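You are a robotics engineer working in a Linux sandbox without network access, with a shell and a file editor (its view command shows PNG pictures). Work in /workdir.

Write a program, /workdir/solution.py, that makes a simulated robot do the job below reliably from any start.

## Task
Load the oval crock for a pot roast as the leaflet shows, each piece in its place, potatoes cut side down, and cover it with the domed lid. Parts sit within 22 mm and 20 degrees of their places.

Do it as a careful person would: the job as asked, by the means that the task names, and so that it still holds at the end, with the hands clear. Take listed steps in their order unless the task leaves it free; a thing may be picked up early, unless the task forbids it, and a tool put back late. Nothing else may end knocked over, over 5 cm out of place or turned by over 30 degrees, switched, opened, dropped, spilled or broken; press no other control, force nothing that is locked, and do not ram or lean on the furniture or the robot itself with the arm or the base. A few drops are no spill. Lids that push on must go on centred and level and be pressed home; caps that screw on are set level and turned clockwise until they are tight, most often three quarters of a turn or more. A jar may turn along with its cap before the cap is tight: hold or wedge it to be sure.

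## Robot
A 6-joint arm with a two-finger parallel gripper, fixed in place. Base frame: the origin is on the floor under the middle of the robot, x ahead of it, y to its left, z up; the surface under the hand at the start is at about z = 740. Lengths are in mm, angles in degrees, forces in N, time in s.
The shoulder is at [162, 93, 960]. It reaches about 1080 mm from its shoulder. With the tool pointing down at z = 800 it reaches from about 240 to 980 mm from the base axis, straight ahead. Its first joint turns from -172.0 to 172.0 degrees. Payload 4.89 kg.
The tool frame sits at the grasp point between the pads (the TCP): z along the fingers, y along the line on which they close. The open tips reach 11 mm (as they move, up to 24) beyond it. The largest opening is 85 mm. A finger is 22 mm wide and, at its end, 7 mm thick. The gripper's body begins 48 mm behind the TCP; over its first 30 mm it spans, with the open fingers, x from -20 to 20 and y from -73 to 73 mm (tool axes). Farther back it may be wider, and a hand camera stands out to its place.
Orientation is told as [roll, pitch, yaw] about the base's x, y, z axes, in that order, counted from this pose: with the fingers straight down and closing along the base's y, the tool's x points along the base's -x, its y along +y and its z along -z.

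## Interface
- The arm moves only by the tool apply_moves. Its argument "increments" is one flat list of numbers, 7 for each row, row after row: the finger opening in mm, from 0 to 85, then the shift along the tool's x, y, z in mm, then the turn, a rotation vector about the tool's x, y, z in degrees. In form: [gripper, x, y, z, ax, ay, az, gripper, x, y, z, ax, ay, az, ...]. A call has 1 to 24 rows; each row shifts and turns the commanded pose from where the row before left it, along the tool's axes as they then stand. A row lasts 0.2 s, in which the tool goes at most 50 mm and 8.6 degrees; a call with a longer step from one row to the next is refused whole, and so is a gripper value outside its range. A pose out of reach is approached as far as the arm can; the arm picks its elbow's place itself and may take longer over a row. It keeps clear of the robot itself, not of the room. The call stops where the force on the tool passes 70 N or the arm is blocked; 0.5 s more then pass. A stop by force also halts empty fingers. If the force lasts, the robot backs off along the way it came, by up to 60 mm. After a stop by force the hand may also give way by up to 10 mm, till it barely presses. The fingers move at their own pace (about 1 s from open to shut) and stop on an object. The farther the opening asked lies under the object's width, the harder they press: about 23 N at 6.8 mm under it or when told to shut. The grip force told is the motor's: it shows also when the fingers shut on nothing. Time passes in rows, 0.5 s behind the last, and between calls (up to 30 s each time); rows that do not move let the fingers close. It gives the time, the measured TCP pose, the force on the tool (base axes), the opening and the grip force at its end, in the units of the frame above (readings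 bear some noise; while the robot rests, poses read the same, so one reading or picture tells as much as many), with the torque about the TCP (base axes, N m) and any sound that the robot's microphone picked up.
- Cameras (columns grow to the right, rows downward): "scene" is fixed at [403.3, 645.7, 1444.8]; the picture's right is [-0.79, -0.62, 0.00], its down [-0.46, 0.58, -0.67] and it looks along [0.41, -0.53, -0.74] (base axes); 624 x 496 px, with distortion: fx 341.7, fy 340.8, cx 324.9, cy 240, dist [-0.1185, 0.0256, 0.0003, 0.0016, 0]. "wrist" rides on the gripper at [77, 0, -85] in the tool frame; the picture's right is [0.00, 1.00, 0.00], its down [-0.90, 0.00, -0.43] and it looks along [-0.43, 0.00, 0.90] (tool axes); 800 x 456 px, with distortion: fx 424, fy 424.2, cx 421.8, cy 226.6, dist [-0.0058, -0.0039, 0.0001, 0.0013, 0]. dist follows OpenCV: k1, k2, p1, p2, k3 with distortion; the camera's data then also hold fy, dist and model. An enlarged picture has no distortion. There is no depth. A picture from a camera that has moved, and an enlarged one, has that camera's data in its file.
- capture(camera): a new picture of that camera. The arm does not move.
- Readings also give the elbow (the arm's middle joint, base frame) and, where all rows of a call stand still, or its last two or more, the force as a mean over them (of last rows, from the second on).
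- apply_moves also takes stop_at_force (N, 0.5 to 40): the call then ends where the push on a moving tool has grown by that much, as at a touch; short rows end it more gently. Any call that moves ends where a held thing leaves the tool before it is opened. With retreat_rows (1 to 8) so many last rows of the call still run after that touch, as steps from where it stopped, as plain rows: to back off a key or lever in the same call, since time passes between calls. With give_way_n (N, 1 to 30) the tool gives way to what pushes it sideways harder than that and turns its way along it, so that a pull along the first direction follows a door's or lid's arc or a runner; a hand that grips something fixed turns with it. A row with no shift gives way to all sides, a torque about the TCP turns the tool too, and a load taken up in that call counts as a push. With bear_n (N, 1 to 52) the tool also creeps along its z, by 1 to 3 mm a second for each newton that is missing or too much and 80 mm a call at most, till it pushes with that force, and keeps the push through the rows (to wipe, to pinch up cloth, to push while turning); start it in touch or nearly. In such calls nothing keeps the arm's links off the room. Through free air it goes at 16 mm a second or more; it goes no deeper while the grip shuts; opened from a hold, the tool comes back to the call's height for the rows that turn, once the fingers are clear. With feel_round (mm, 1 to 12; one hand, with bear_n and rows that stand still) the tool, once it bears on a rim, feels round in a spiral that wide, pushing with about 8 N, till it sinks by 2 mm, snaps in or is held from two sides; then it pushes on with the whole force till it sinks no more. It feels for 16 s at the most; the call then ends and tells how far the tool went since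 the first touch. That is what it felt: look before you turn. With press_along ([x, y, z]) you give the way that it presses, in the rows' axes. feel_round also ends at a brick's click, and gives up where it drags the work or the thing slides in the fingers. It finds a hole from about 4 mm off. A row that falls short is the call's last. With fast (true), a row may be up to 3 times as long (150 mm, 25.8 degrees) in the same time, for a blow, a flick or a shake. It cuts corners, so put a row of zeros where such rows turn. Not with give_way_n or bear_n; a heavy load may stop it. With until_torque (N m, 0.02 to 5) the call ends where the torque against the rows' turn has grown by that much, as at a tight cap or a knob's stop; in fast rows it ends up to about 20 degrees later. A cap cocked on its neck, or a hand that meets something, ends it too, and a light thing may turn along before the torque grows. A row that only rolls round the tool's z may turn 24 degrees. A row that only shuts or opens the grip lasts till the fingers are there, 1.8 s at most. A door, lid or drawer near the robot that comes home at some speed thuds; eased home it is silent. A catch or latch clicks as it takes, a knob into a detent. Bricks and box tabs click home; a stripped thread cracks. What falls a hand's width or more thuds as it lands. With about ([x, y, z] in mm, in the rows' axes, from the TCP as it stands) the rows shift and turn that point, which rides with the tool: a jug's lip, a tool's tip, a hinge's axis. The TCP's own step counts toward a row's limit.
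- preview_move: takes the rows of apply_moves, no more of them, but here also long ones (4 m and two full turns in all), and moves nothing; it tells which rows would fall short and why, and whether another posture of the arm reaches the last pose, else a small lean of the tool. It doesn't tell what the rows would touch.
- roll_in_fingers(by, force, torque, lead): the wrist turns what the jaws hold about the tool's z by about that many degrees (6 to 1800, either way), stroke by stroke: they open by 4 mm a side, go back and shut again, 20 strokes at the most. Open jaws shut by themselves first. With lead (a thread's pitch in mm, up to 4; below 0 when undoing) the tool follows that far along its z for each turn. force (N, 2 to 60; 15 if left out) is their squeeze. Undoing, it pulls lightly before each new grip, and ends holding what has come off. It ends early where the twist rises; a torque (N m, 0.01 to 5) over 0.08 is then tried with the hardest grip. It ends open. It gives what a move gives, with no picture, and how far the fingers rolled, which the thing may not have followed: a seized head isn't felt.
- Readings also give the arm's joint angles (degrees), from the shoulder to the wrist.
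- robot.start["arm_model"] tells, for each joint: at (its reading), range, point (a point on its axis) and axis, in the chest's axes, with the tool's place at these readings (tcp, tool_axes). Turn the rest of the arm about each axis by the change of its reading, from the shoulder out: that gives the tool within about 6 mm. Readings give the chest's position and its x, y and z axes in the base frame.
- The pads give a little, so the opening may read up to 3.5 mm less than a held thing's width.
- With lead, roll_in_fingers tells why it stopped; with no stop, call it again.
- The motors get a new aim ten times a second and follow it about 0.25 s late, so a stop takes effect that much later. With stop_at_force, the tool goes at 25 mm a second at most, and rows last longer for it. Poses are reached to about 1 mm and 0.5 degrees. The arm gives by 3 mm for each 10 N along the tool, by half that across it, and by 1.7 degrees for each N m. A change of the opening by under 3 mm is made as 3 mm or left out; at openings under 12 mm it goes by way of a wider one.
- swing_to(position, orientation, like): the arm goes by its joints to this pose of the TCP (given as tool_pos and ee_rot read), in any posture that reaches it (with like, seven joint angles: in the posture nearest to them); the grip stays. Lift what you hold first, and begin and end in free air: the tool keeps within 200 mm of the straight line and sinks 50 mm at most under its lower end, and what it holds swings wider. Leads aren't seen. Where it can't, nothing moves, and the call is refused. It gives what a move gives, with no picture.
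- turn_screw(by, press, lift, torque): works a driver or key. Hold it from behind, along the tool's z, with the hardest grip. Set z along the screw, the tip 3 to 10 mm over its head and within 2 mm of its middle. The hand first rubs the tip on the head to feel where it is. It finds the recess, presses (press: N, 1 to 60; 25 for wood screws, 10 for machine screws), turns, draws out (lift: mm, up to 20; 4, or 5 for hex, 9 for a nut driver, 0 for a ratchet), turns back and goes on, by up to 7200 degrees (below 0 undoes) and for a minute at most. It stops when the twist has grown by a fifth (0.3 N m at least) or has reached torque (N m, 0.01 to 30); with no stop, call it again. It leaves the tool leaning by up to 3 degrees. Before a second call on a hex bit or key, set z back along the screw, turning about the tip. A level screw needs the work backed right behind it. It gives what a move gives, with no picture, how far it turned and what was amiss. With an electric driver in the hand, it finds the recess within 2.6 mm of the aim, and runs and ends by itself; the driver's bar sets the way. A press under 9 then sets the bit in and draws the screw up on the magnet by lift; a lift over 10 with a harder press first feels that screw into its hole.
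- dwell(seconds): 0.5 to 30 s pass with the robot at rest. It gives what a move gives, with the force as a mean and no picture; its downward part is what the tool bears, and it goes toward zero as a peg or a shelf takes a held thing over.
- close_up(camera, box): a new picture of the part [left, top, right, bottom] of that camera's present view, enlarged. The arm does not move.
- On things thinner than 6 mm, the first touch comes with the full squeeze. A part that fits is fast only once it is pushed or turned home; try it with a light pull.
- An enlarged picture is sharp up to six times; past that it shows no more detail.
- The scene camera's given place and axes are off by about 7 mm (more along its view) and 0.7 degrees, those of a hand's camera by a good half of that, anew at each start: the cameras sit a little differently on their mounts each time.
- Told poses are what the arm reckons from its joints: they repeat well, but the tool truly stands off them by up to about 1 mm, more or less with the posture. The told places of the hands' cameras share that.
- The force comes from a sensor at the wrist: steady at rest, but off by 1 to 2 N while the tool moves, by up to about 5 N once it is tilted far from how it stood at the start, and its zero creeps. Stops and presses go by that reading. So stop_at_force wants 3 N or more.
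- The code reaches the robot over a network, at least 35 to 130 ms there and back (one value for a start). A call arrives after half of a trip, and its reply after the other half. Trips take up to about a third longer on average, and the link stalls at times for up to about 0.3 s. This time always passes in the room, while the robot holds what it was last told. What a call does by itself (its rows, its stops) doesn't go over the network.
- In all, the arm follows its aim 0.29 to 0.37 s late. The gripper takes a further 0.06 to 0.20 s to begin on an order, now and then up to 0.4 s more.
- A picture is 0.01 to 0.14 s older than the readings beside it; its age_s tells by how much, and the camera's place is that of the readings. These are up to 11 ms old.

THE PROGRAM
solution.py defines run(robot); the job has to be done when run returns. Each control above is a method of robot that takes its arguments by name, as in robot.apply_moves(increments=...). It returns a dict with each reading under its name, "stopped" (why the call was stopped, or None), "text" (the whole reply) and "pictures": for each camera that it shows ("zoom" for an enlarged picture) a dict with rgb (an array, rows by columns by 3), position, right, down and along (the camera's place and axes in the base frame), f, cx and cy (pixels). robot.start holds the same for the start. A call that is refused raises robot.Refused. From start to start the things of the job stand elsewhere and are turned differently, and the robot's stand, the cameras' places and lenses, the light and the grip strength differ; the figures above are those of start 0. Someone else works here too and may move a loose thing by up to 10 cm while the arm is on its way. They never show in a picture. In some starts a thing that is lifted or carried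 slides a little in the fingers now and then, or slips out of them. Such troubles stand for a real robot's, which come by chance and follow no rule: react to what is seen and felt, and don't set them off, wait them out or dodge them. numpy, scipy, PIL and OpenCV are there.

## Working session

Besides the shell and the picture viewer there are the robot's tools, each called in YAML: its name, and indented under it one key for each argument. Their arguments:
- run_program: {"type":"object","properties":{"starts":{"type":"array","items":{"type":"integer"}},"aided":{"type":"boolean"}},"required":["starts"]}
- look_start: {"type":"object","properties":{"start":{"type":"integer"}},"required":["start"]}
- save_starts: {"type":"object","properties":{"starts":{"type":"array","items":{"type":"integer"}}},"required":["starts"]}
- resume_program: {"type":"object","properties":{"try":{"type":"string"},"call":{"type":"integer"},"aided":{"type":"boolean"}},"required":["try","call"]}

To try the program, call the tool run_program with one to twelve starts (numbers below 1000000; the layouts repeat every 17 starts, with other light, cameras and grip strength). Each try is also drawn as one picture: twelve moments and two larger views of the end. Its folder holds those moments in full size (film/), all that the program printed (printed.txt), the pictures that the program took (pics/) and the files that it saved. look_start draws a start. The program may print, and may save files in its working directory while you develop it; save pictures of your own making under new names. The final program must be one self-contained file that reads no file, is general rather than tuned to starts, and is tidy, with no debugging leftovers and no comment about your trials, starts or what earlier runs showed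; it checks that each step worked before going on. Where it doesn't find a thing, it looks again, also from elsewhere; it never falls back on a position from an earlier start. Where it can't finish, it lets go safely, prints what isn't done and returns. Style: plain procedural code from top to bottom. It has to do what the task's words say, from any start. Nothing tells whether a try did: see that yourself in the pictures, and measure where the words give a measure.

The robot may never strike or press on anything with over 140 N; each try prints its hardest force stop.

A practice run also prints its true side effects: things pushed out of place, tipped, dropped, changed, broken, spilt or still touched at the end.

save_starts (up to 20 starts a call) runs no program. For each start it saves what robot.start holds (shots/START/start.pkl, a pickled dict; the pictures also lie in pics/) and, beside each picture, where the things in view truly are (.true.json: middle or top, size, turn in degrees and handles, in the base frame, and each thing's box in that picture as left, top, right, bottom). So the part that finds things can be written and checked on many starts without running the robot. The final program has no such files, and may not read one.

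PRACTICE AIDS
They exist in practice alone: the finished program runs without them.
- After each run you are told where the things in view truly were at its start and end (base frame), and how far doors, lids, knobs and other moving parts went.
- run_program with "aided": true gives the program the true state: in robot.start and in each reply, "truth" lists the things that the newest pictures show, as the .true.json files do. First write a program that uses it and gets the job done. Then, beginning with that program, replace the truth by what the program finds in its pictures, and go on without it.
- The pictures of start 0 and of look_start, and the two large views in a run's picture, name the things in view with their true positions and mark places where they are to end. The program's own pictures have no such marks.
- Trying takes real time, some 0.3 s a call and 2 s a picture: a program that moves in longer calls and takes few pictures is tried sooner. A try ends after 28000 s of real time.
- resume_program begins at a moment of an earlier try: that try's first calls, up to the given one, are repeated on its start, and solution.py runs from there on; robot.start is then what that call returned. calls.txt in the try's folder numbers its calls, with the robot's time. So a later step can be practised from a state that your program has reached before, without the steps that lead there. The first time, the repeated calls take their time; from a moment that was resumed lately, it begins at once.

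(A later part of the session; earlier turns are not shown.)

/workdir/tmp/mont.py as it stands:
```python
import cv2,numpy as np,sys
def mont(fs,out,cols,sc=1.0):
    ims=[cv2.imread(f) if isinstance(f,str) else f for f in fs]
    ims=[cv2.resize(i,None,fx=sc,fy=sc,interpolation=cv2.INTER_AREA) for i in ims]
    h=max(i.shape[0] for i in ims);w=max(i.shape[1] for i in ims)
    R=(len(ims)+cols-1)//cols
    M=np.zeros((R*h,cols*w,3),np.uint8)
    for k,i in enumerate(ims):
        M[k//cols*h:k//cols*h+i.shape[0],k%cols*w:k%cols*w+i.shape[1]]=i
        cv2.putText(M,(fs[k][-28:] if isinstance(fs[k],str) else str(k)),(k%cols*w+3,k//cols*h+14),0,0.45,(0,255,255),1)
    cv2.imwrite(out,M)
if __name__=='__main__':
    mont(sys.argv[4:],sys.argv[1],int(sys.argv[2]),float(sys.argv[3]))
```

View /workdir/tmp/a.png

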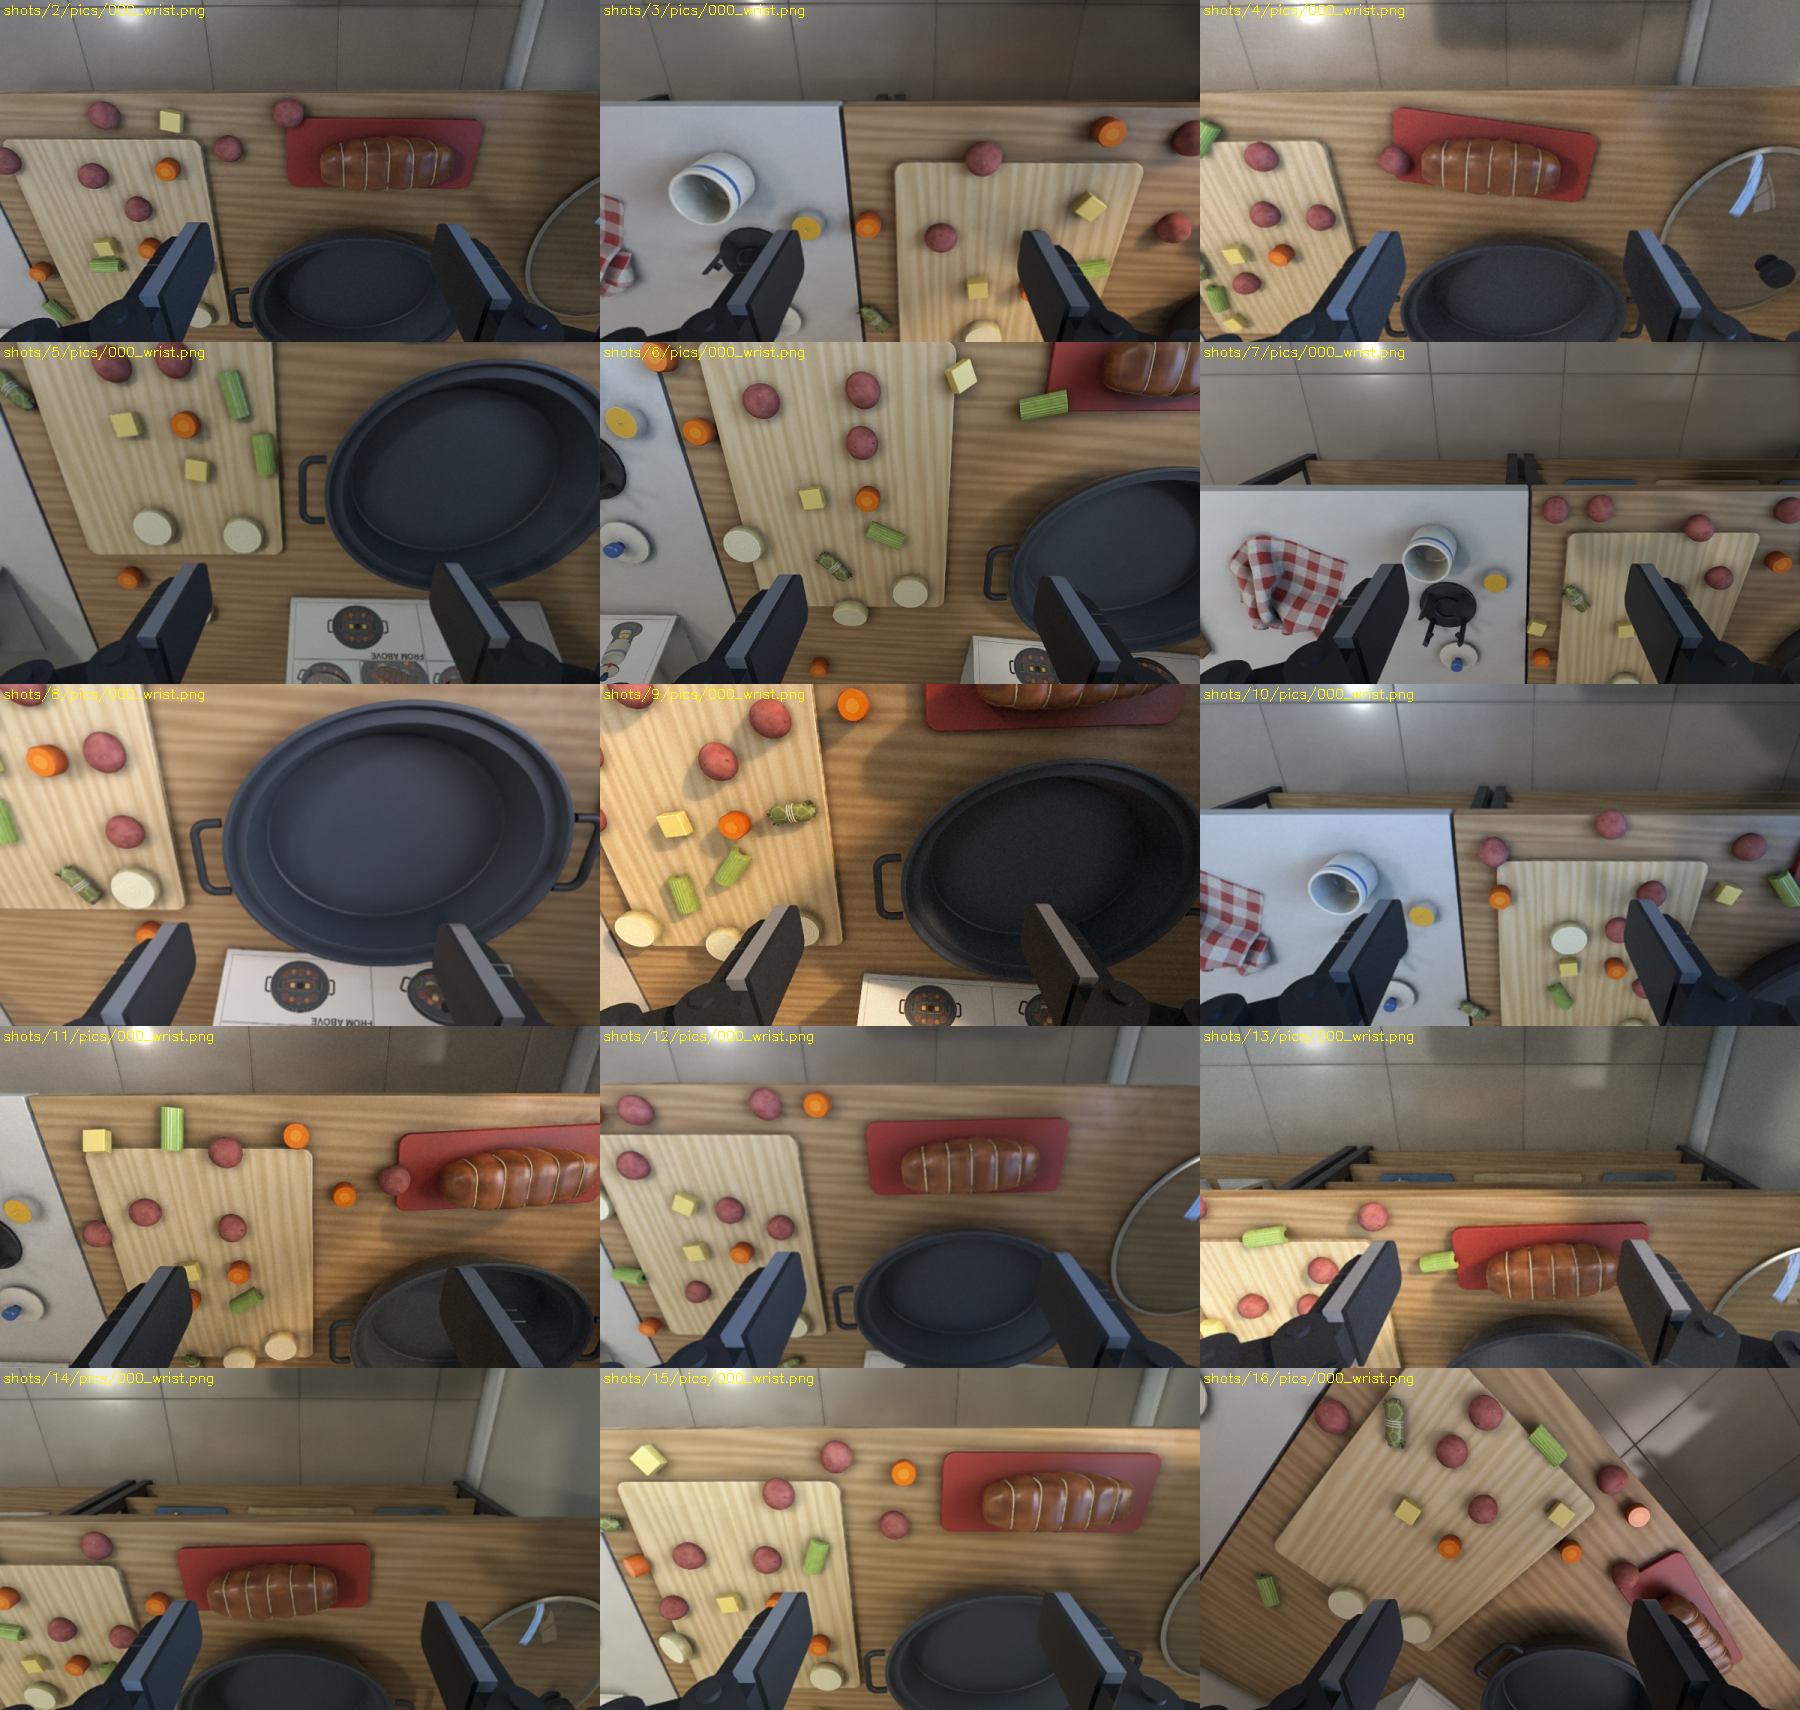

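run_program:
  starts: [0]
  aided: true

```text
start 0: the program ran to its end; ended at 23 s after 23 calls; force stops 0; side effects: none; picture: runs/005_start0/film.png
truly, at the start (base frame, mm): oval crock middle [777.0, 312.0, 776.0], turned -93.0 degrees; tied roast middle [534.0, 322.0, 779.0], turned -85.0 degrees; domed lid middle [711.0, 714.0, 783.0], turned -84.0 degrees; onion slice middle [859.0, -8.0, 758.0], turned -100.0 degrees; onion slice middle [695.0, 18.0, 758.0], turned -95.0 degrees; onion slice middle [1015.0, -30.0, 748.0], turned -99.0 degrees; potato half middle [629.0, -278.0, 751.0], turned -153.0 degrees; potato half middle [509.0, 130.0, 751.0], turned 77.0 degrees; potato half middle [769.0, -80.0, 761.0], turned 97.0 degrees; potato half middle [535.0, -252.0, 761.0], turned -146.0 degrees; potato half middle [692.0, -207.0, 761.0], turned 17.0 degrees; potato half middle [626.0, -68.0, 761.0], turned -89.0 degrees; carrot slice middle [468.0, -107.0, 750.0], turned 24.0 degrees; carrot slice middle [488.0, -188.0, 750.0], turned -67.0 degrees; carrot slice middle [866.0, -213.0, 760.0], turned 173.0 degrees; carrot slice middle [700.0, -64.0, 760.0], turned -91.0 degrees
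truly, at the end (base frame, mm): oval crock middle [777.0, 312.0, 776.0], turned -93.0 degrees; tied roast middle [534.0, 322.0, 779.0], turned -85.0 degrees; domed lid middle [711.0, 714.0, 783.0], turned -84.0 degrees; onion slice middle [859.0, -8.0, 758.0], turned -100.0 degrees; onion slice middle [695.0, 18.0, 758.0], turned -95.0 degrees; onion slice middle [1015.0, -30.0, 748.0], turned -99.0 degrees; potato half middle [629.0, -278.0, 751.0], turned -153.0 degrees; potato half middle [509.0, 130.0, 751.0], turned 77.0 degrees; potato half middle [769.0, -80.0, 761.0], turned 97.0 degrees; potato half middle [535.0, -252.0, 761.0], turned -146.0 degrees; potato half middle [692.0, -207.0, 761.0], turned 17.0 degrees; potato half middle [626.0, -68.0, 761.0], turned -89.0 degrees; carrot slice middle [866.0, -213.0, 760.0], turned 173.0 degrees; carrot slice middle [700.0, -64.0, 760.0], turned -91.0 degrees; celery piece middle [935.0, -49.0, 748.0], turned 136.0 degrees; celery piece middle [756.0, -295.0, 748.0], turned 50.0 degrees
```

```bash
cd /workdir; ls runs/005_start0; python3 - <<'E'
import pickle,cv2,sys,glob
sys.path.insert(0,'tmp')
from mont import mont
o=pickle.load(open(glob.glob('runs/005_start0/**/explore.pkl',recursive=True)[0],'rb'))
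ims=[list(r['pictures'].values())[0]['rgb'][:,:,::-1].copy() for r in o]
mont(ims,'tmp/a.png',3,0.8)
seen={}
for r in o:
    for t in r['truth'] if isinstance(r['truth'],list) else r['truth']['things']:
        seen[(t['name'],tuple(t['centre']))]=t
for k,t in seen.items():
    if t['name'][:4] not in('pota','carr','onio'): print(t)
print(o[0]['taken'],o[0]['text'])
E
```

```text
calls.txt
explore.pkl
film
film.png
pics
printed.txt
solution.py
{'name': 'oval crock', 'centre': [777.0, 312.0, 776.0], 'size': [426.0, 298.0, 72.0], 'yaw': -93.0, 'tilt': 0, 'foot_top_z': [740.0, 812.0]}
{'name': 'tied roast', 'centre': [534.0, 322.0, 779.0], 'size': [180.0, 67.0, 58.0], 'yaw': -85.0, 'tilt': 0, 'foot_top_z': [750.0, 808.0]}
{'name': 'domed lid', 'centre': [711.0, 714.0, 783.0], 'size': [277.0, 332.0, 87.0], 'yaw': -84.0, 'tilt': 0, 'foot_top_z': [740.0, 827.0]}
 taken
```

View /workdir/tmp/a.png

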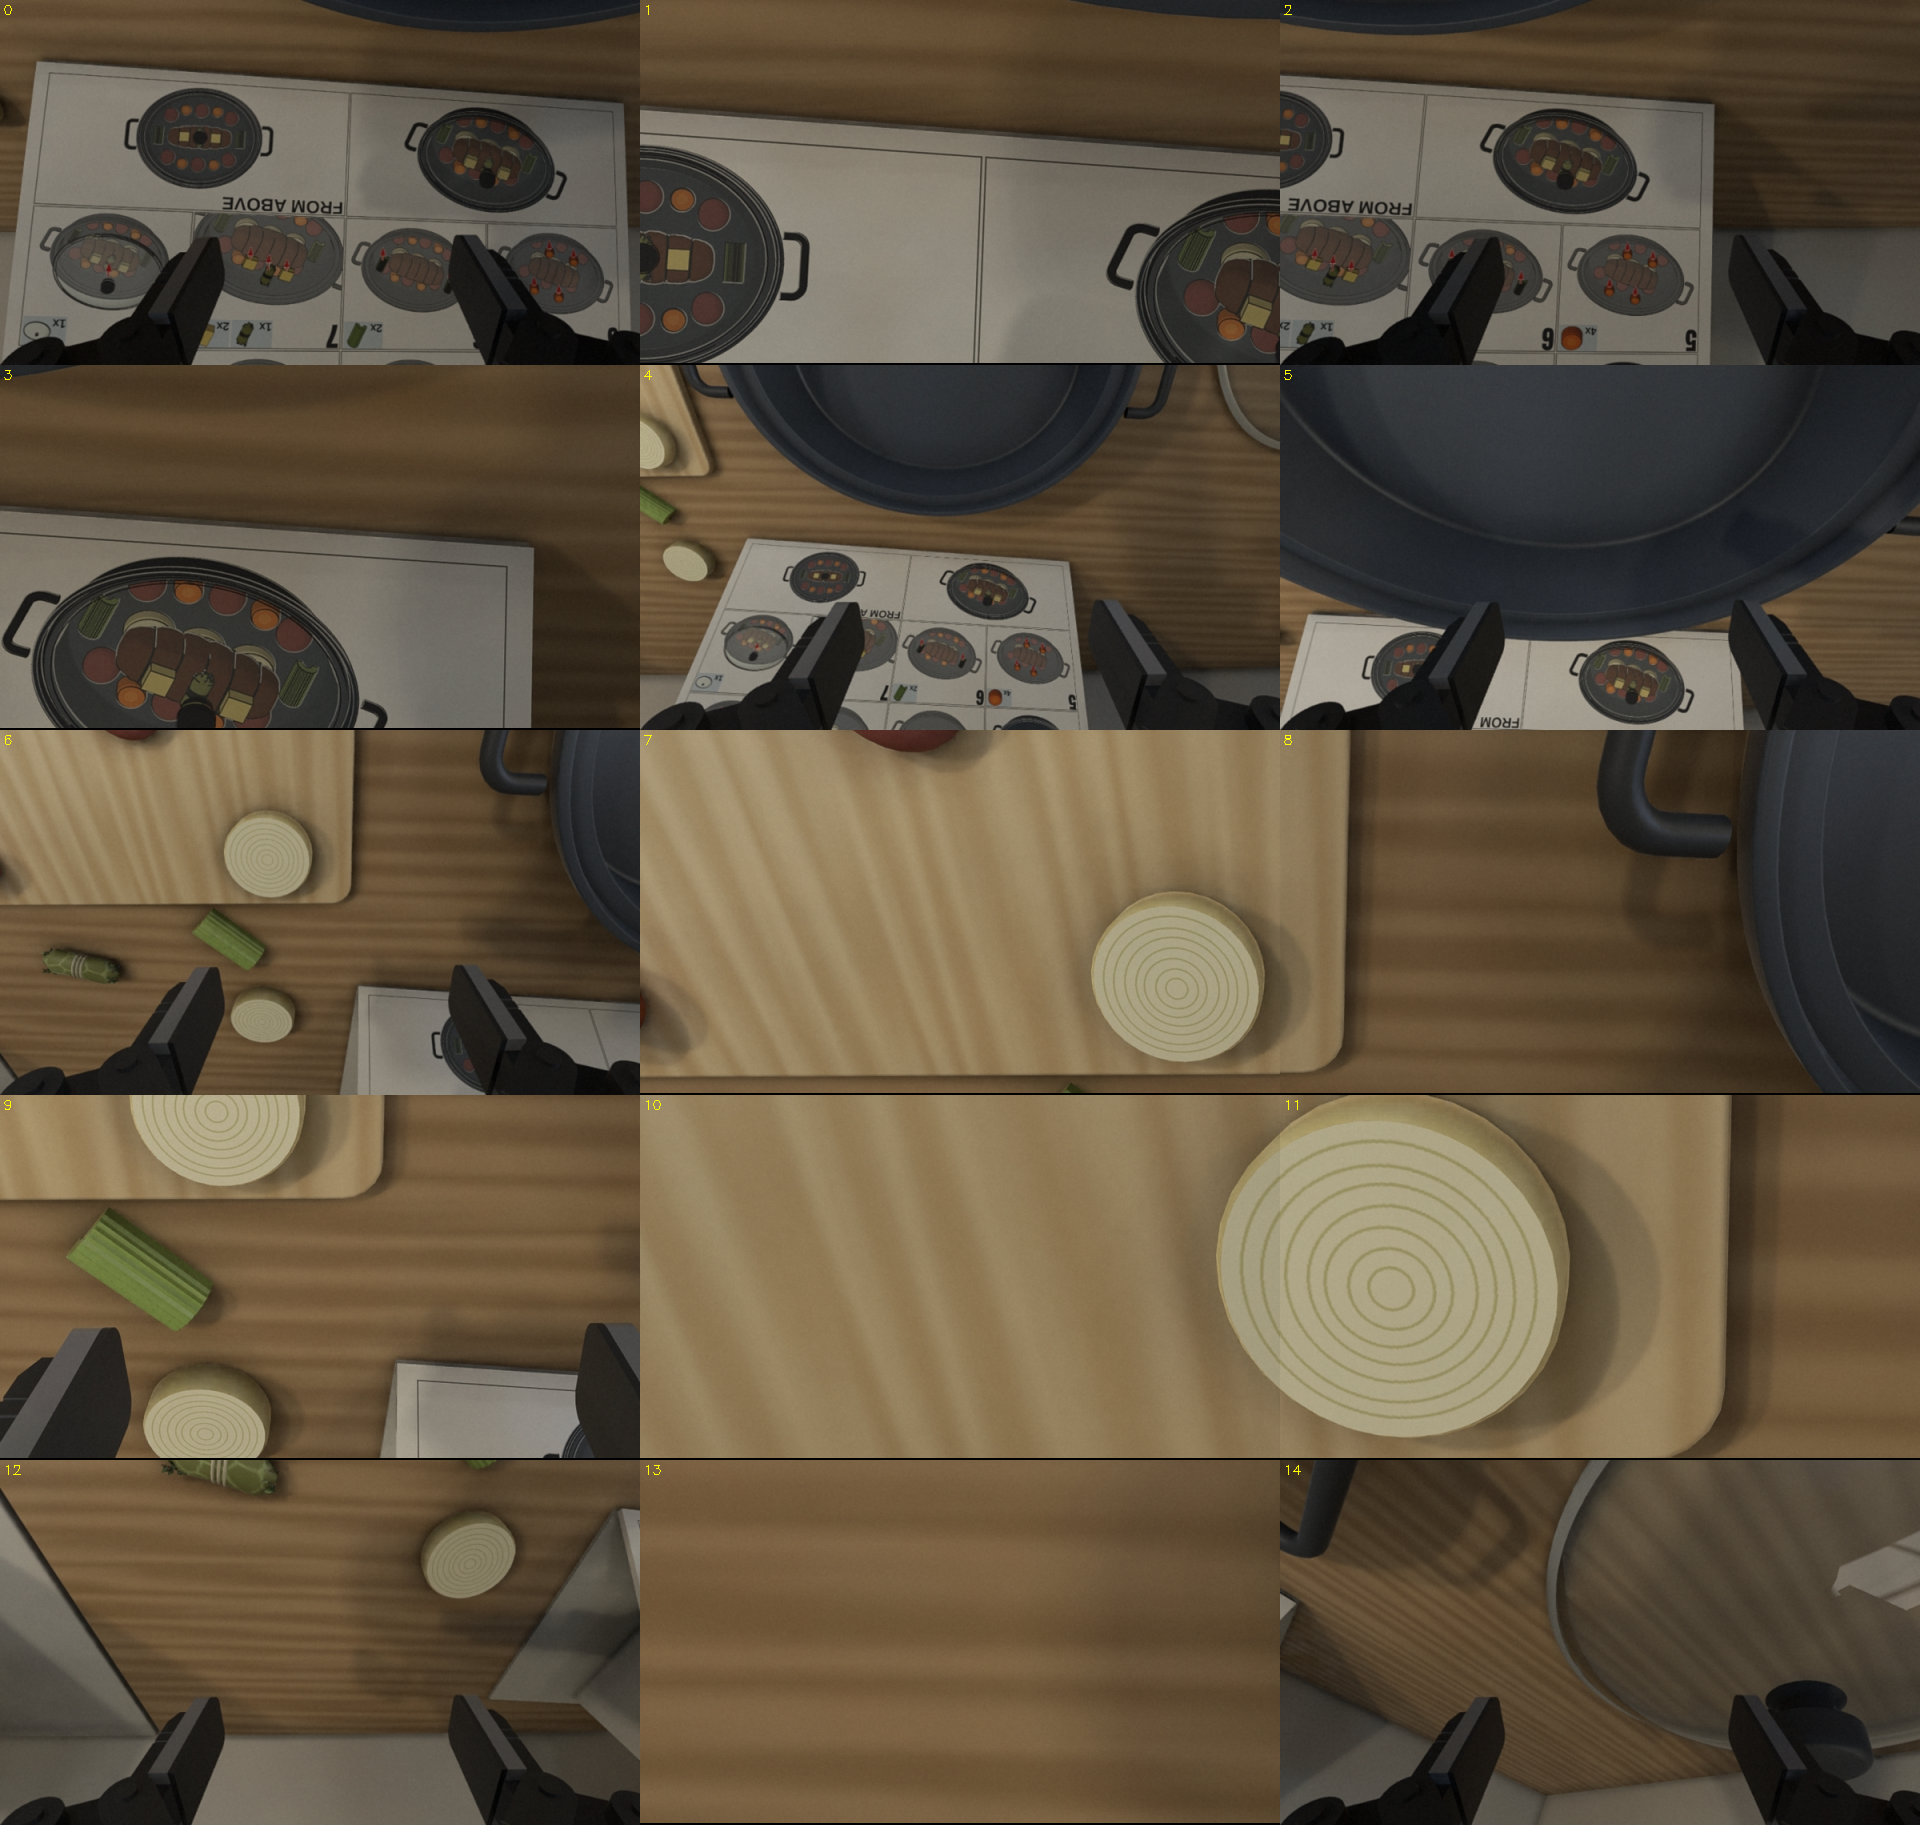

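```bash
cd /workdir; cat > tmp/cam.py <<'E'
import numpy as np,cv2
def axes(p): return np.array([p['right'],p['down'],p['along']],float)
def K_of(p): return np.array([[p['f'],0,p['cx']],[0,p.get('fy',p['f']),p['cy']],[0,0,1.]])
def rays(p,uv):
    uv=np.asarray(uv,float).reshape(-1,1,2)
    n=cv2.undistortPoints(uv,K_of(p),np.array(p.get('dist',[0,0,0,0,0]),float)).reshape(-1,2)
    return np.c_[n,np.ones(len(n))]@axes(p)
def project(p,X):
    X=np.asarray(X,float);c=(X-p['position'])@axes(p).T
    x,y=c[...,0]/c[...,2],c[...,1]/c[...,2]
    k1,k2,p1,p2,k3=p.get('dist',[0]*5);r=x*x+y*y;s=1+k1*r+k2*r*r
    return np.stack([p['f']*(x*s+2*p1*x*y+p2*(r+2*x*x))+p['cx'],p.get('fy',p['f'])*(y*s+p1*(r+2*y*y)+2*p2*x*y)+p['cy']],-1)
E
python3 - <<'E'
import pickle,cv2,sys,json,numpy as np
sys.path.insert(0,'tmp')
from cam import *
o=pickle.load(open('runs/005_start0/explore.pkl','rb'))
print([ (t['name'][:3],'box' in t) for t in o[9]['truth']])
p=o[0]['pictures']['wrist']
# panel corners (FROM ABOVE panel) and sheet corners
c=np.array([[49,73],[349,95],[344,214],[35,204]])/0.8
c2=np.array([[49,73],[616,112],[620,224],[35,204]])/0.8
r=rays(p,c2)
n1=np.cross(np.cross(r[0],r[1]),np.cross(r[3],r[2]));n1/=np.linalg.norm(n1)
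print('u dir',n1)
l1=rays(p,np.array([[38,61],[0,335]])/.8); l2=rays(p,np.array([[624,104],[633,335]])/.8)
n2=np.cross(np.cross(*l1),np.cross(*l2));n2/=np.linalg.norm(n2);print('v dir',n2,n1@n2)
N=np.cross(n1,n2);N/=np.linalg.norm(N)
b=rays(p,[[38/.8,61/.8]])[0];P0=p['position']+b*(741-p['position'][2])/b[2];print(P0,N)
if n1[1]<0:n1=-n1
n2=np.cross(N,n1); n2*=np.sign(n2[2])
b=rays(p,[[624/.8,104/.8]])[0];print('other corner',p['position']+b*((P0-p['position'])@N)/(b@N), 'up',n2)
u,v=np.meshgrid(np.arange(150,20,-0.1),np.arange(95,0,-0.1))
X=P0+u[...,None]*n1+v[...,None]*n2
out=[]
for q in (o[0]['pictures']['wrist'],o[1]['pictures']['zoom']):
    m=project(q,X).astype(np.float32)
    out.append(cv2.remap(q['rgb'][:,:,::-1].copy(),m[...,0],m[...,1],cv2.INTER_CUBIC))
im=np.where(out[1].sum(2,keepdims=True)>30,out[1],out[0])
cv2.imwrite('tmp/a.png',np.clip(im*1.7,0,255).astype(np.uint8))
E
```

```text
[('ova', False), ('tie', False), ('dom', False), ('oni', False), ('oni', False), ('oni', False), ('pot', False), ('pot', False), ('pot', False), ('pot', False), ('pot', False), ('pot', False), ('car', False), ('car', False), ('car', False), ('car', False)]
u dir [-0.10827828 -0.99385443  0.02300396]
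v dir [ 0.48123905 -0.04568591  0.87539807] 0.013435027252502856
[989.76283225  51.8638871  741.        ] [-0.86904573  0.10586655  0.48327197]
other corner [1036.82398243  480.19145725  731.7975781 ] up [ 0.48273734 -0.03233637  0.875168  ]
```

View /workdir/tmp/a.png

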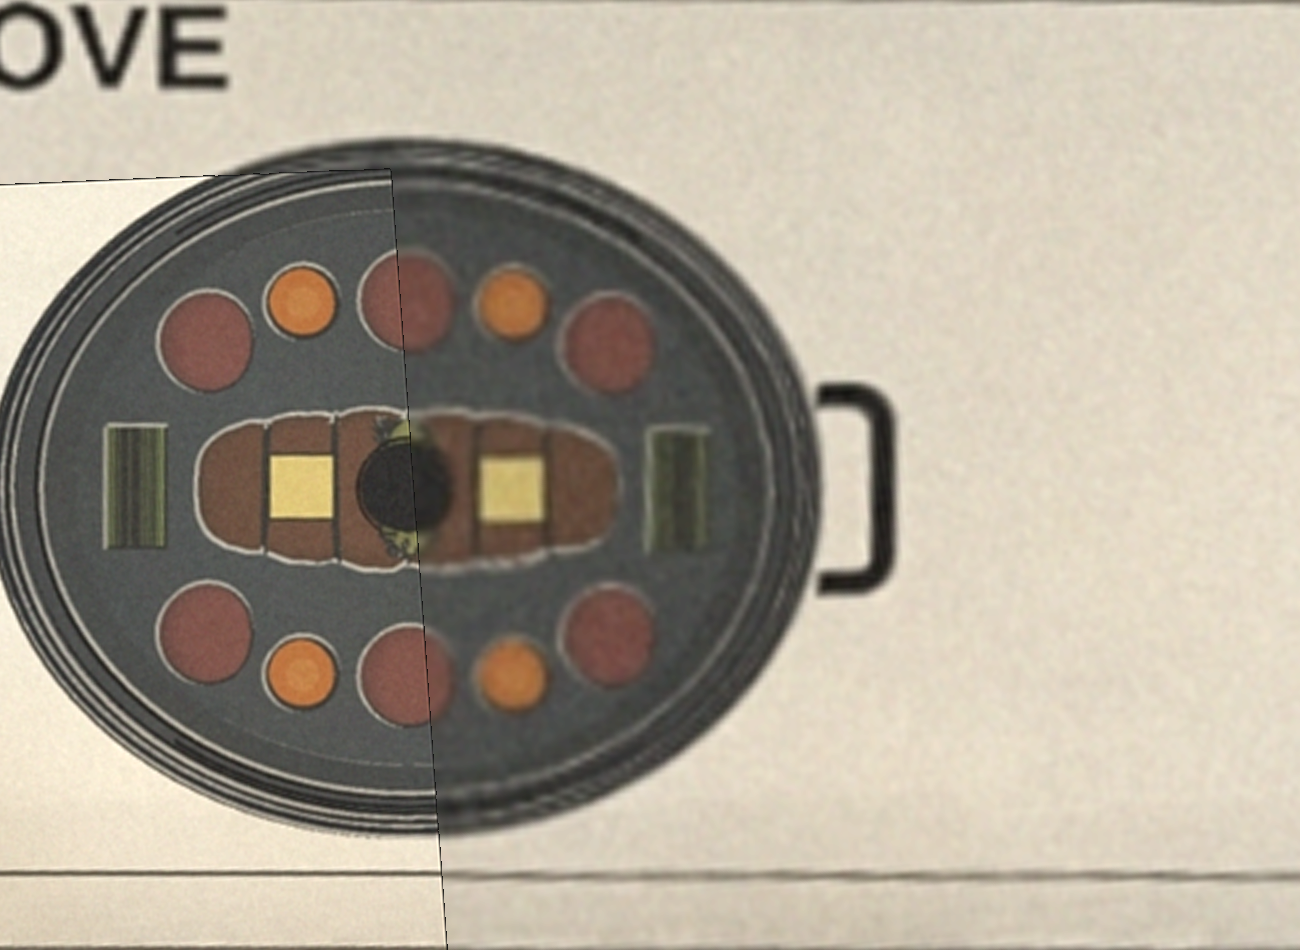

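```bash
cd /workdir
cat > tmp/base0.py <<'E'
import numpy as np, pickle, time
from scipy.spatial.transform import Rotation
TOOL_DOWN=np.diag([-1.,1,-1])
SH=np.array([60,0,960.])
def rotation(a):
    a=np.asarray(a,float)
    return Rotation.from_euler('xyz',a,degrees=True).as_matrix()@TOOL_DOWN
def unit(v): return v/np.linalg.norm(v,axis=-1,keepdims=True)
def posture(p,R):
    z=R[...,2];x=R[...,0]
    w=p-242*z-SH
    r=np.maximum(np.hypot(w[...,0],w[...,1]),135)
    b=np.arctan2(w[...,1],w[...,0])-np.arcsin(134/r)
    n=np.stack([-np.sin(b),np.cos(b),0*b],-1)
    a=unit(np.cross(n,z))
    wr=w+100*a-134*n
    j6=np.degrees(np.arctan2((x*np.cross(z,a)).sum(-1),(x*a).sum(-1)))
    out=wr[...,0]*np.cos(b)+wr[...,1]*np.sin(b)
    return np.linalg.norm(wr,axis=-1),j6,np.degrees(b),out
def unwrap(pose):
    pose=np.array(pose,float)
    s,j6,b,_=posture(pose[...,:3],rotation(pose[...,3:]))
    pose[...,5]+=360*np.round((b-j6-pose[...,5])/360)
    return pose
S={}
def note(r):
    S['r']=r;S['pose']=unwrap([*r['tool_pos'],*r['ee_rot']]);return r
def go(robot,goal,g,step=45,**kw):
    a=S['pose'];goal=unwrap(goal);d=goal-a
    n=int(np.ceil(max(np.linalg.norm(d[:3])/step,np.abs(d[3:]).sum()/8,1)))
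    P=a+np.linspace(0,1,n+1)[:,None]*d;R=rotation(P[:,3:])
    for k in range(3):
        s,_,b,_=posture(P[:,:3],R);e=np.maximum(s-808,0)*1.1;e[0]=e[-1]=0
        P[:,0]-=e*np.cos(np.radians(b));P[:,1]-=e*np.sin(np.radians(b))
    rows=[[g,*(R[i].T@(P[i+1,:3]-P[i,:3])),*Rotation.from_matrix(R[i].T@R[i+1]).as_rotvec(degrees=True)] for i in range(n)]
    for i in range(0,n,24):
        r=note(robot.apply_moves(increments=[float(x) for row in rows[i:i+24] for x in row],**kw))
        if r['stopped']: print('stopped',r['stopped']);break
    return r
ORI=np.array([[r,p,y] for r in(-20,-10,0,10,20) for p in range(-55,56,5) for y in range(-180,180,10)],float)
ORIR=rotation(ORI)
def look_pose(T,dist,yaw=None,slant=0,side=None):
    ray=ORIR@unit(np.array([-0.32,0,0.95]))
    p=np.asarray(T)-dist*ray-ORIR@np.array([77,0,-85.])
    s,j6,b,out=posture(p,ORIR)
    c=np.abs(np.degrees(np.arccos(-ray[:,2]))-slant)+0.2*np.abs(ORI[:,3-3])
    if side is not None: c=c+30*(ray[:,:2]@side)
    c=c+0.15*np.abs(j6-(0 if yaw is None else yaw))
    c[(s>795)|(s<200)|(out<150)|(abs(j6)>165)]=1e9
    i=c.argmin()
    return np.r_[p[i],ORI[i]]
E
cat tmp/base0.py - > solution.py <<'E'
def run(robot):
    note(robot.start)
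    t0=time.time()
    def rep(tag,goal):
        r=S['r'];print(tag,np.round(S['pose']-unwrap(goal),1),r['wrist_force'],r['finger_gap'],r['joint angles'][-1],np.round(posture(S['pose'][:3],rotation(S['pose'][3:])),1),r['time'])
    # tip calibration over the bare table
    x,y=490,560
    g=[x,y,900,0,0,0];go(robot,g,85);rep('a',g)
    for gap in (85,70,55,40,25):
        g=[x,y,775,0,0,0];go(robot,g,gap);go(robot,g,gap);rep('b',g)
        r=go(robot,[x,y,745,0,0,0],gap,step=1.3,stop_at_force=4);rep('touch %d'%gap,[x,y,740,0,0,0])
        note(robot.dwell(seconds=0.5));rep('dwell',[x,y,740,0,0,0])
    print(r['text'])
    g=[x,y,900,0,0,0];go(robot,g,40);rep('a',g)
    for yaw in (0,90,45):
        g=[600,300,1000,0,0,yaw];go(robot,g,40);rep('a',g)
        robot.capture(camera='wrist')
        p=robot.start['pictures']['scene'];c=(np.array([600,300,1060])-p['position'])
        u=p['cx']+p['f']*(c@p['right'])/(c@p['along']);v=p['cy']+p['f']*(c@p['down'])/(c@p['along'])
        robot.close_up(camera='scene',box=[int(u-80),int(v-70),int(u+80),int(v+60)])
    print(time.time()-t0)
E
```

```text
(no output)
```

run_program:
  starts: [15]

```text
start 15: the program ran to its end; ended at 47 s after 31 calls; force stops 0; side effects: none; picture: runs/006_start15/film.png
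truly, at the start (base frame, mm): oval crock middle [847.0, 330.0, 776.0], turned -90.0 degrees; tied roast middle [579.0, 374.0, 779.0], turned -87.0 degrees; domed lid middle [766.0, 744.0, 783.0], turned -99.0 degrees; onion slice middle [909.0, 42.0, 758.0], turned -100.0 degrees; onion slice middle [968.0, -115.0, 754.0], turned -46.0 degrees; onion slice middle [843.0, -207.0, 757.0], turned 126.0 degrees; potato half middle [669.0, -130.0, 761.0], turned -26.0 degrees; potato half middle [576.0, 18.0, 761.0], turned -90.0 degrees; potato half middle [530.0, 97.0, 751.0], turned 44.0 degrees; potato half middle [625.0, 168.0, 751.0], turned -45.0 degrees; potato half middle [762.0, -184.0, 761.0], turned 58.0 degrees; potato half middle [676.0, -18.0, 761.0], turned -89.0 degrees; carrot slice middle [834.0, 39.0, 760.0], turned 140.0 degrees; carrot slice middle [684.0, -213.0, 756.0], turned 105.0 degrees; carrot slice middle [548.0, 184.0, 750.0], turned 143.0 degrees; carrot slice middle [750.0, -14.0, 760.0], turned -91.0 degrees
truly, at the end (base frame, mm): oval crock middle [847.0, 330.0, 776.0], turned -90.0 degrees; tied roast middle [579.0, 374.0, 779.0], turned -87.0 degrees; domed lid middle [766.0, 744.0, 783.0], turned -99.0 degrees; onion slice middle [909.0, 42.0, 758.0], turned -100.0 degrees; onion slice middle [968.0, -115.0, 754.0], turned -46.0 degrees; onion slice middle [843.0, -207.0, 757.0], turned 126.0 degrees; potato half middle [669.0, -130.0, 761.0], turned -26.0 degrees; potato half middle [576.0, 18.0, 761.0], turned -90.0 degrees; potato half middle [530.0, 97.0, 751.0], turned 44.0 degrees; potato half middle [625.0, 168.0, 751.0], turned -45.0 degrees; potato half middle [762.0, -184.0, 761.0], turned 58.0 degrees; potato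 half middle [676.0, -18.0, 761.0], turned -89.0 degrees; carrot slice middle [834.0, 39.0, 760.0], turned 140.0 degrees; carrot slice middle [684.0, -213.0, 756.0], turned 105.0 degrees; carrot slice middle [548.0, 184.0, 750.0], turned 143.0 degrees; carrot slice middle [750.0, -14.0, 760.0], turned -91.0 degrees
ne, as far along as the tool got
touch 70 [-0.1  0.1 16.2  0.2  0.3  0. ] [0.4, -0.4, 1.4] 70.1 41.4 [594.6  41.4  41.4 593.3] 17.5
dwell [-0.1  0.1 16.2  0.2  0.3  0. ] [0.6, -0.6, 1.2] 70.1 41.4 [594.6  41.4  41.4 593.3] 18.5
b [ 0.6  0.  -0.2 -0.2 -0.1  0. ] [0.6, 0.1, 0.0] 55.0 41.5 [596.7  41.6  41.6 594. ] 20.9
stopped stopped in row 14: the force on the tool changed by as much as was asked; the commanded pose now lies on the row's line, as far along as the tool got
touch 55 [ 0.2  0.1 19.9  0.2 -0.2  0. ] [0.3, 0.4, 0.5] 55.0 41.5 [593.7  41.5  41.5 592.2] 24.2
dwell [ 0.2  0.1 19.9  0.3 -0.2  0. ] [0.1, 0.5, 0.3] 55.0 41.5 [593.3  41.5  41.5 591.9] 25.3
b [ 0.   0.1  0.3  0.2 -0.3  0. ] [0.4, 0.2, -0.2] 40.0 41.5 [594.5  41.6  41.6 591.8] 27.7
stopped stopped in row 12: the force on the tool changed by as much as was asked; the commanded pose now lies on the row's line, as far along as the tool got
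touch 40 [-0.1  0.  22.3  0.2 -0.3  0. ] [0.7, 0.4, 0.7] 40.0 41.5 [593.3  41.6  41.6 591.7] 30.6
dwell [-0.2  0.1 22.3  0.2 -0.2  0. ] [0.4, 0.2, 0.4] 40.0 41.5 [593.6  41.6  41.6 592. ] 31.7
b [-0.4  0.1  0.7 -0.2 -0.2  0. ] [0.1, 0.7, 0.6] 25.3 41.6 [596.   41.7  41.7 593.2] 34.1
stopped stopped in row 11: the force on the tool changed by as much as was asked; the commanded pose now lies on the row's line, as far along as the tool got
touch 25 [-0.3 -0.3 23.6 -0.2 -0.1  0. ] [0.3, 0.3, 0.1] 25.3 41.6 [595.   41.6  41.6 593.2] 36.9
dwell [-0.3 -0.2 23.6 -0.2 -0.1  0. ] [0.5, 0.2, 0.3] 25.3 41.6 [595.   41.6  41.6 593.3] 37.9
time: 36.9
tool_pos: [489.7, 559.7, 763.6]
ee_rot: [-0.2, -0.1, 0.0]
wrist_force: [0.3, 0.3, 0.1]
ft_torque: [-0.05, 0.04, 0.01]
finger_gap: 25.3
gripper_force: 0.0
joint angles: [41.6, 44.4, 0.0, 86.7, 131.1, 90.2, 41.6]
elbow: [278.1, 203.0, 1262.9]
joints allow a turn about the tool's z of: [130.0, -210.0]
chest position: [-0.2, 0.0, 959.8]
chest axes: [[1.0, 0.0, 0.0], [0.0, 1.0, 0.0], [0.0, 0.0, 1.0]]
stopped in row 11: the force on the tool changed by as much as was asked; the commanded pose now lies on the row's line, as far along as the tool got
a [ 0.2 -0.7  0.7  0.1  0.2  0. ] [0.2, 0.3, 0.3] 40.0 41.4 [620.5  41.4  41.4 593. ] 39.4
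a [-0.3 -0.3 -0.2  0.4  0.1  0. ] [0.6, 0.5, -0.1] 40.0 16.4 [575.8  16.3  16.3 502.2] 41.5
a [ 0.4  0.1 -0.6 -0.1  0.  -0.1] [0.0, 0.0, 0.1] 40.0 -73.3 [576.3 -73.4  16.5 503.1] 44.7
a [-0.4  0.4 -0.8 -0.1  0.   0.2] [0.7, 0.4, 0.3] 40.0 -28.5 [576.  -28.6  16.6 502.8] 46.6
23.71911907196045
```

```bash
cd /workdir; python3 tmp/mont.py tmp/a.png 3 1 runs/006_start15/pics/*zoom.png runs/006_start15/pics/0[1-9]*wrist.png
```

```text
(no output)
```

```bash
cd /workdir; head -8 runs/006_start15/printed.txt
```

```text
a [-1.2 -0.3 -0.5 -0.1  0.   0. ] [0.0, 0.1, -0.2] 85.1 41.6 [619.8  41.6  41.6 592.6] 2.6
b [ 0.5 -0.1  0.5  0.   0.   0. ] [-0.4, 0.9, 0.1] 85.1 41.5 [596.2  41.5  41.5 593.4] 4.8
stopped stopped in row 22: the force on the tool changed by as much as was asked; the commanded pose now lies on the row's line, as far along as the tool got
touch 85 [ 0.4  0.3 10.4  0.   0.   0. ] [0.3, 0.6, 0.7] 85.1 41.5 [594.6  41.5  41.5 593.7] 9.8
dwell [ 0.4  0.3 10.4  0.   0.   0. ] [0.3, 0.7, 0.6] 85.1 41.5 [594.6  41.5  41.5 593.7] 10.8
b [-0.2 -0.5 -0.1  0.1 -0.2  0. ] [0.6, 0.6, -0.7] 70.1 41.5 [594.5  41.5  41.5 591.8] 13.2
stopped stopped in row 19: the force on the tool changed by as much as was asked; the commanded pose now lies on the row's line, as far along as the tool got
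touch 70 [-0.1  0.1 16.2  0.2  0.3  0. ] [0.4, -0.4, 1.4] 70.1 41.4 [594.6  41.4  41.4 593.3] 17.5
```

View /workdir/tmp/a.png

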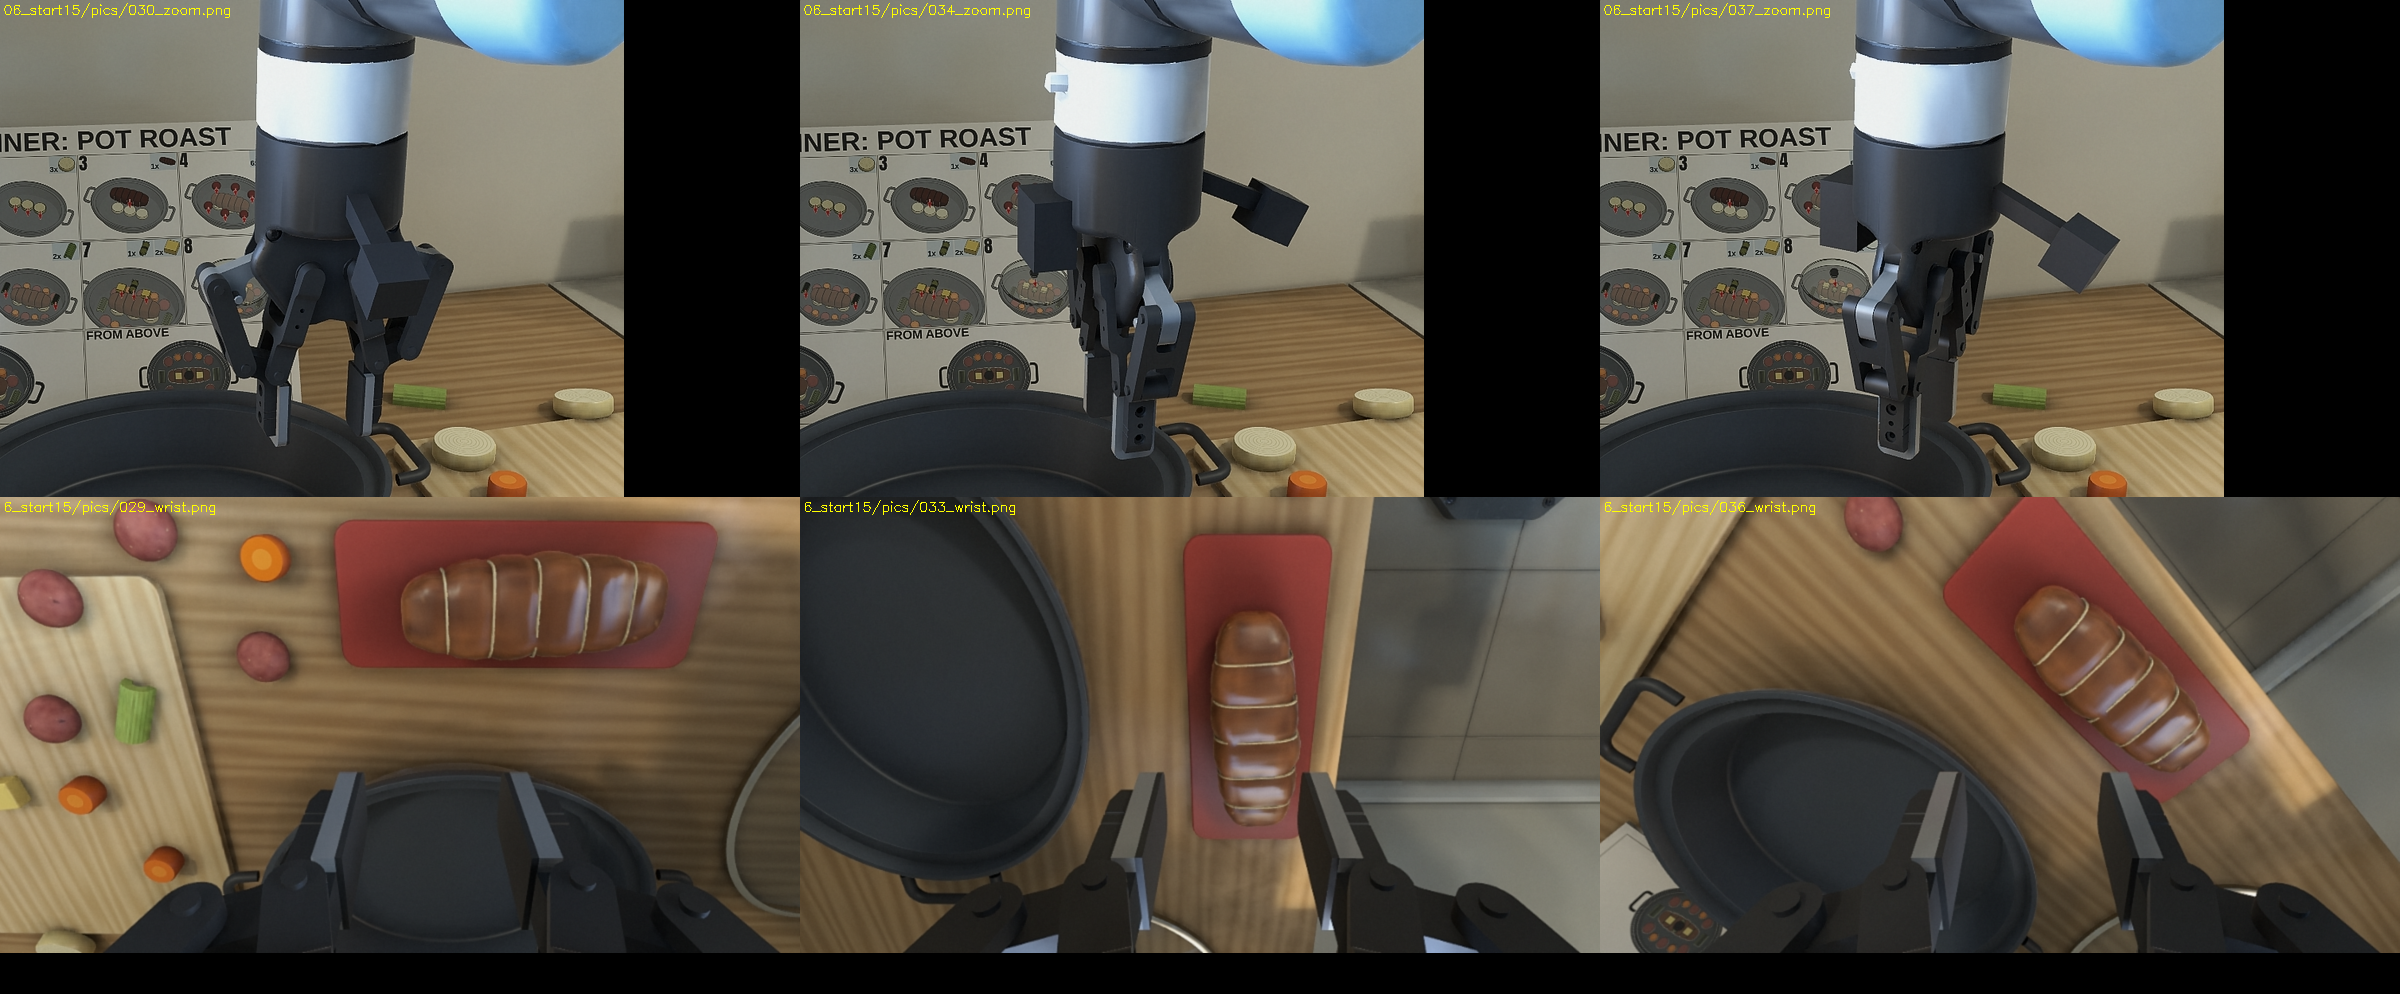

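```bash
cd /workdir; cat tmp/base0.py - > solution.py <<'E'
def run(robot):
    note(robot.start)
    T=robot.start['truth'];out=[]
    c=[t for t in T if t['name']=='oval crock'][0];C=np.array(c['centre']);a=np.radians(c['yaw']+90)
    V=np.array([np.cos(a),np.sin(a),0]);U=np.array([-V[1],V[0],0]);C[2]=750
    def cap(tag):
        r=robot.capture(camera='wrist');p=dict(r['pictures']['wrist']);p['tag']=tag;p['pose']=S['pose'];out.append(p)
    for b in (-35,0,35):
        go(robot,[60+440*np.cos(np.radians(b)),440*np.sin(np.radians(b)),1200,0,-5,b],85);cap('scan')
    for tag,u,v,d,j in (('lid',400,-80,520,0),('crock',0,60,520,0),('crock',0,-100,480,-70),('food',-240,-210,380,0),('food',-240,0,380,-60),('food',-240,190,380,0),
                  ('food',-480,190,380,60),('food',-480,0,380,0),('food',-480,-210,380,60)):
        go(robot,look_pose(C+u*U+v*V,d,yaw=j),85);cap(tag)
    pickle.dump((T,out),open('survey.pkl','wb'))
E
```

```text
(no output)
```

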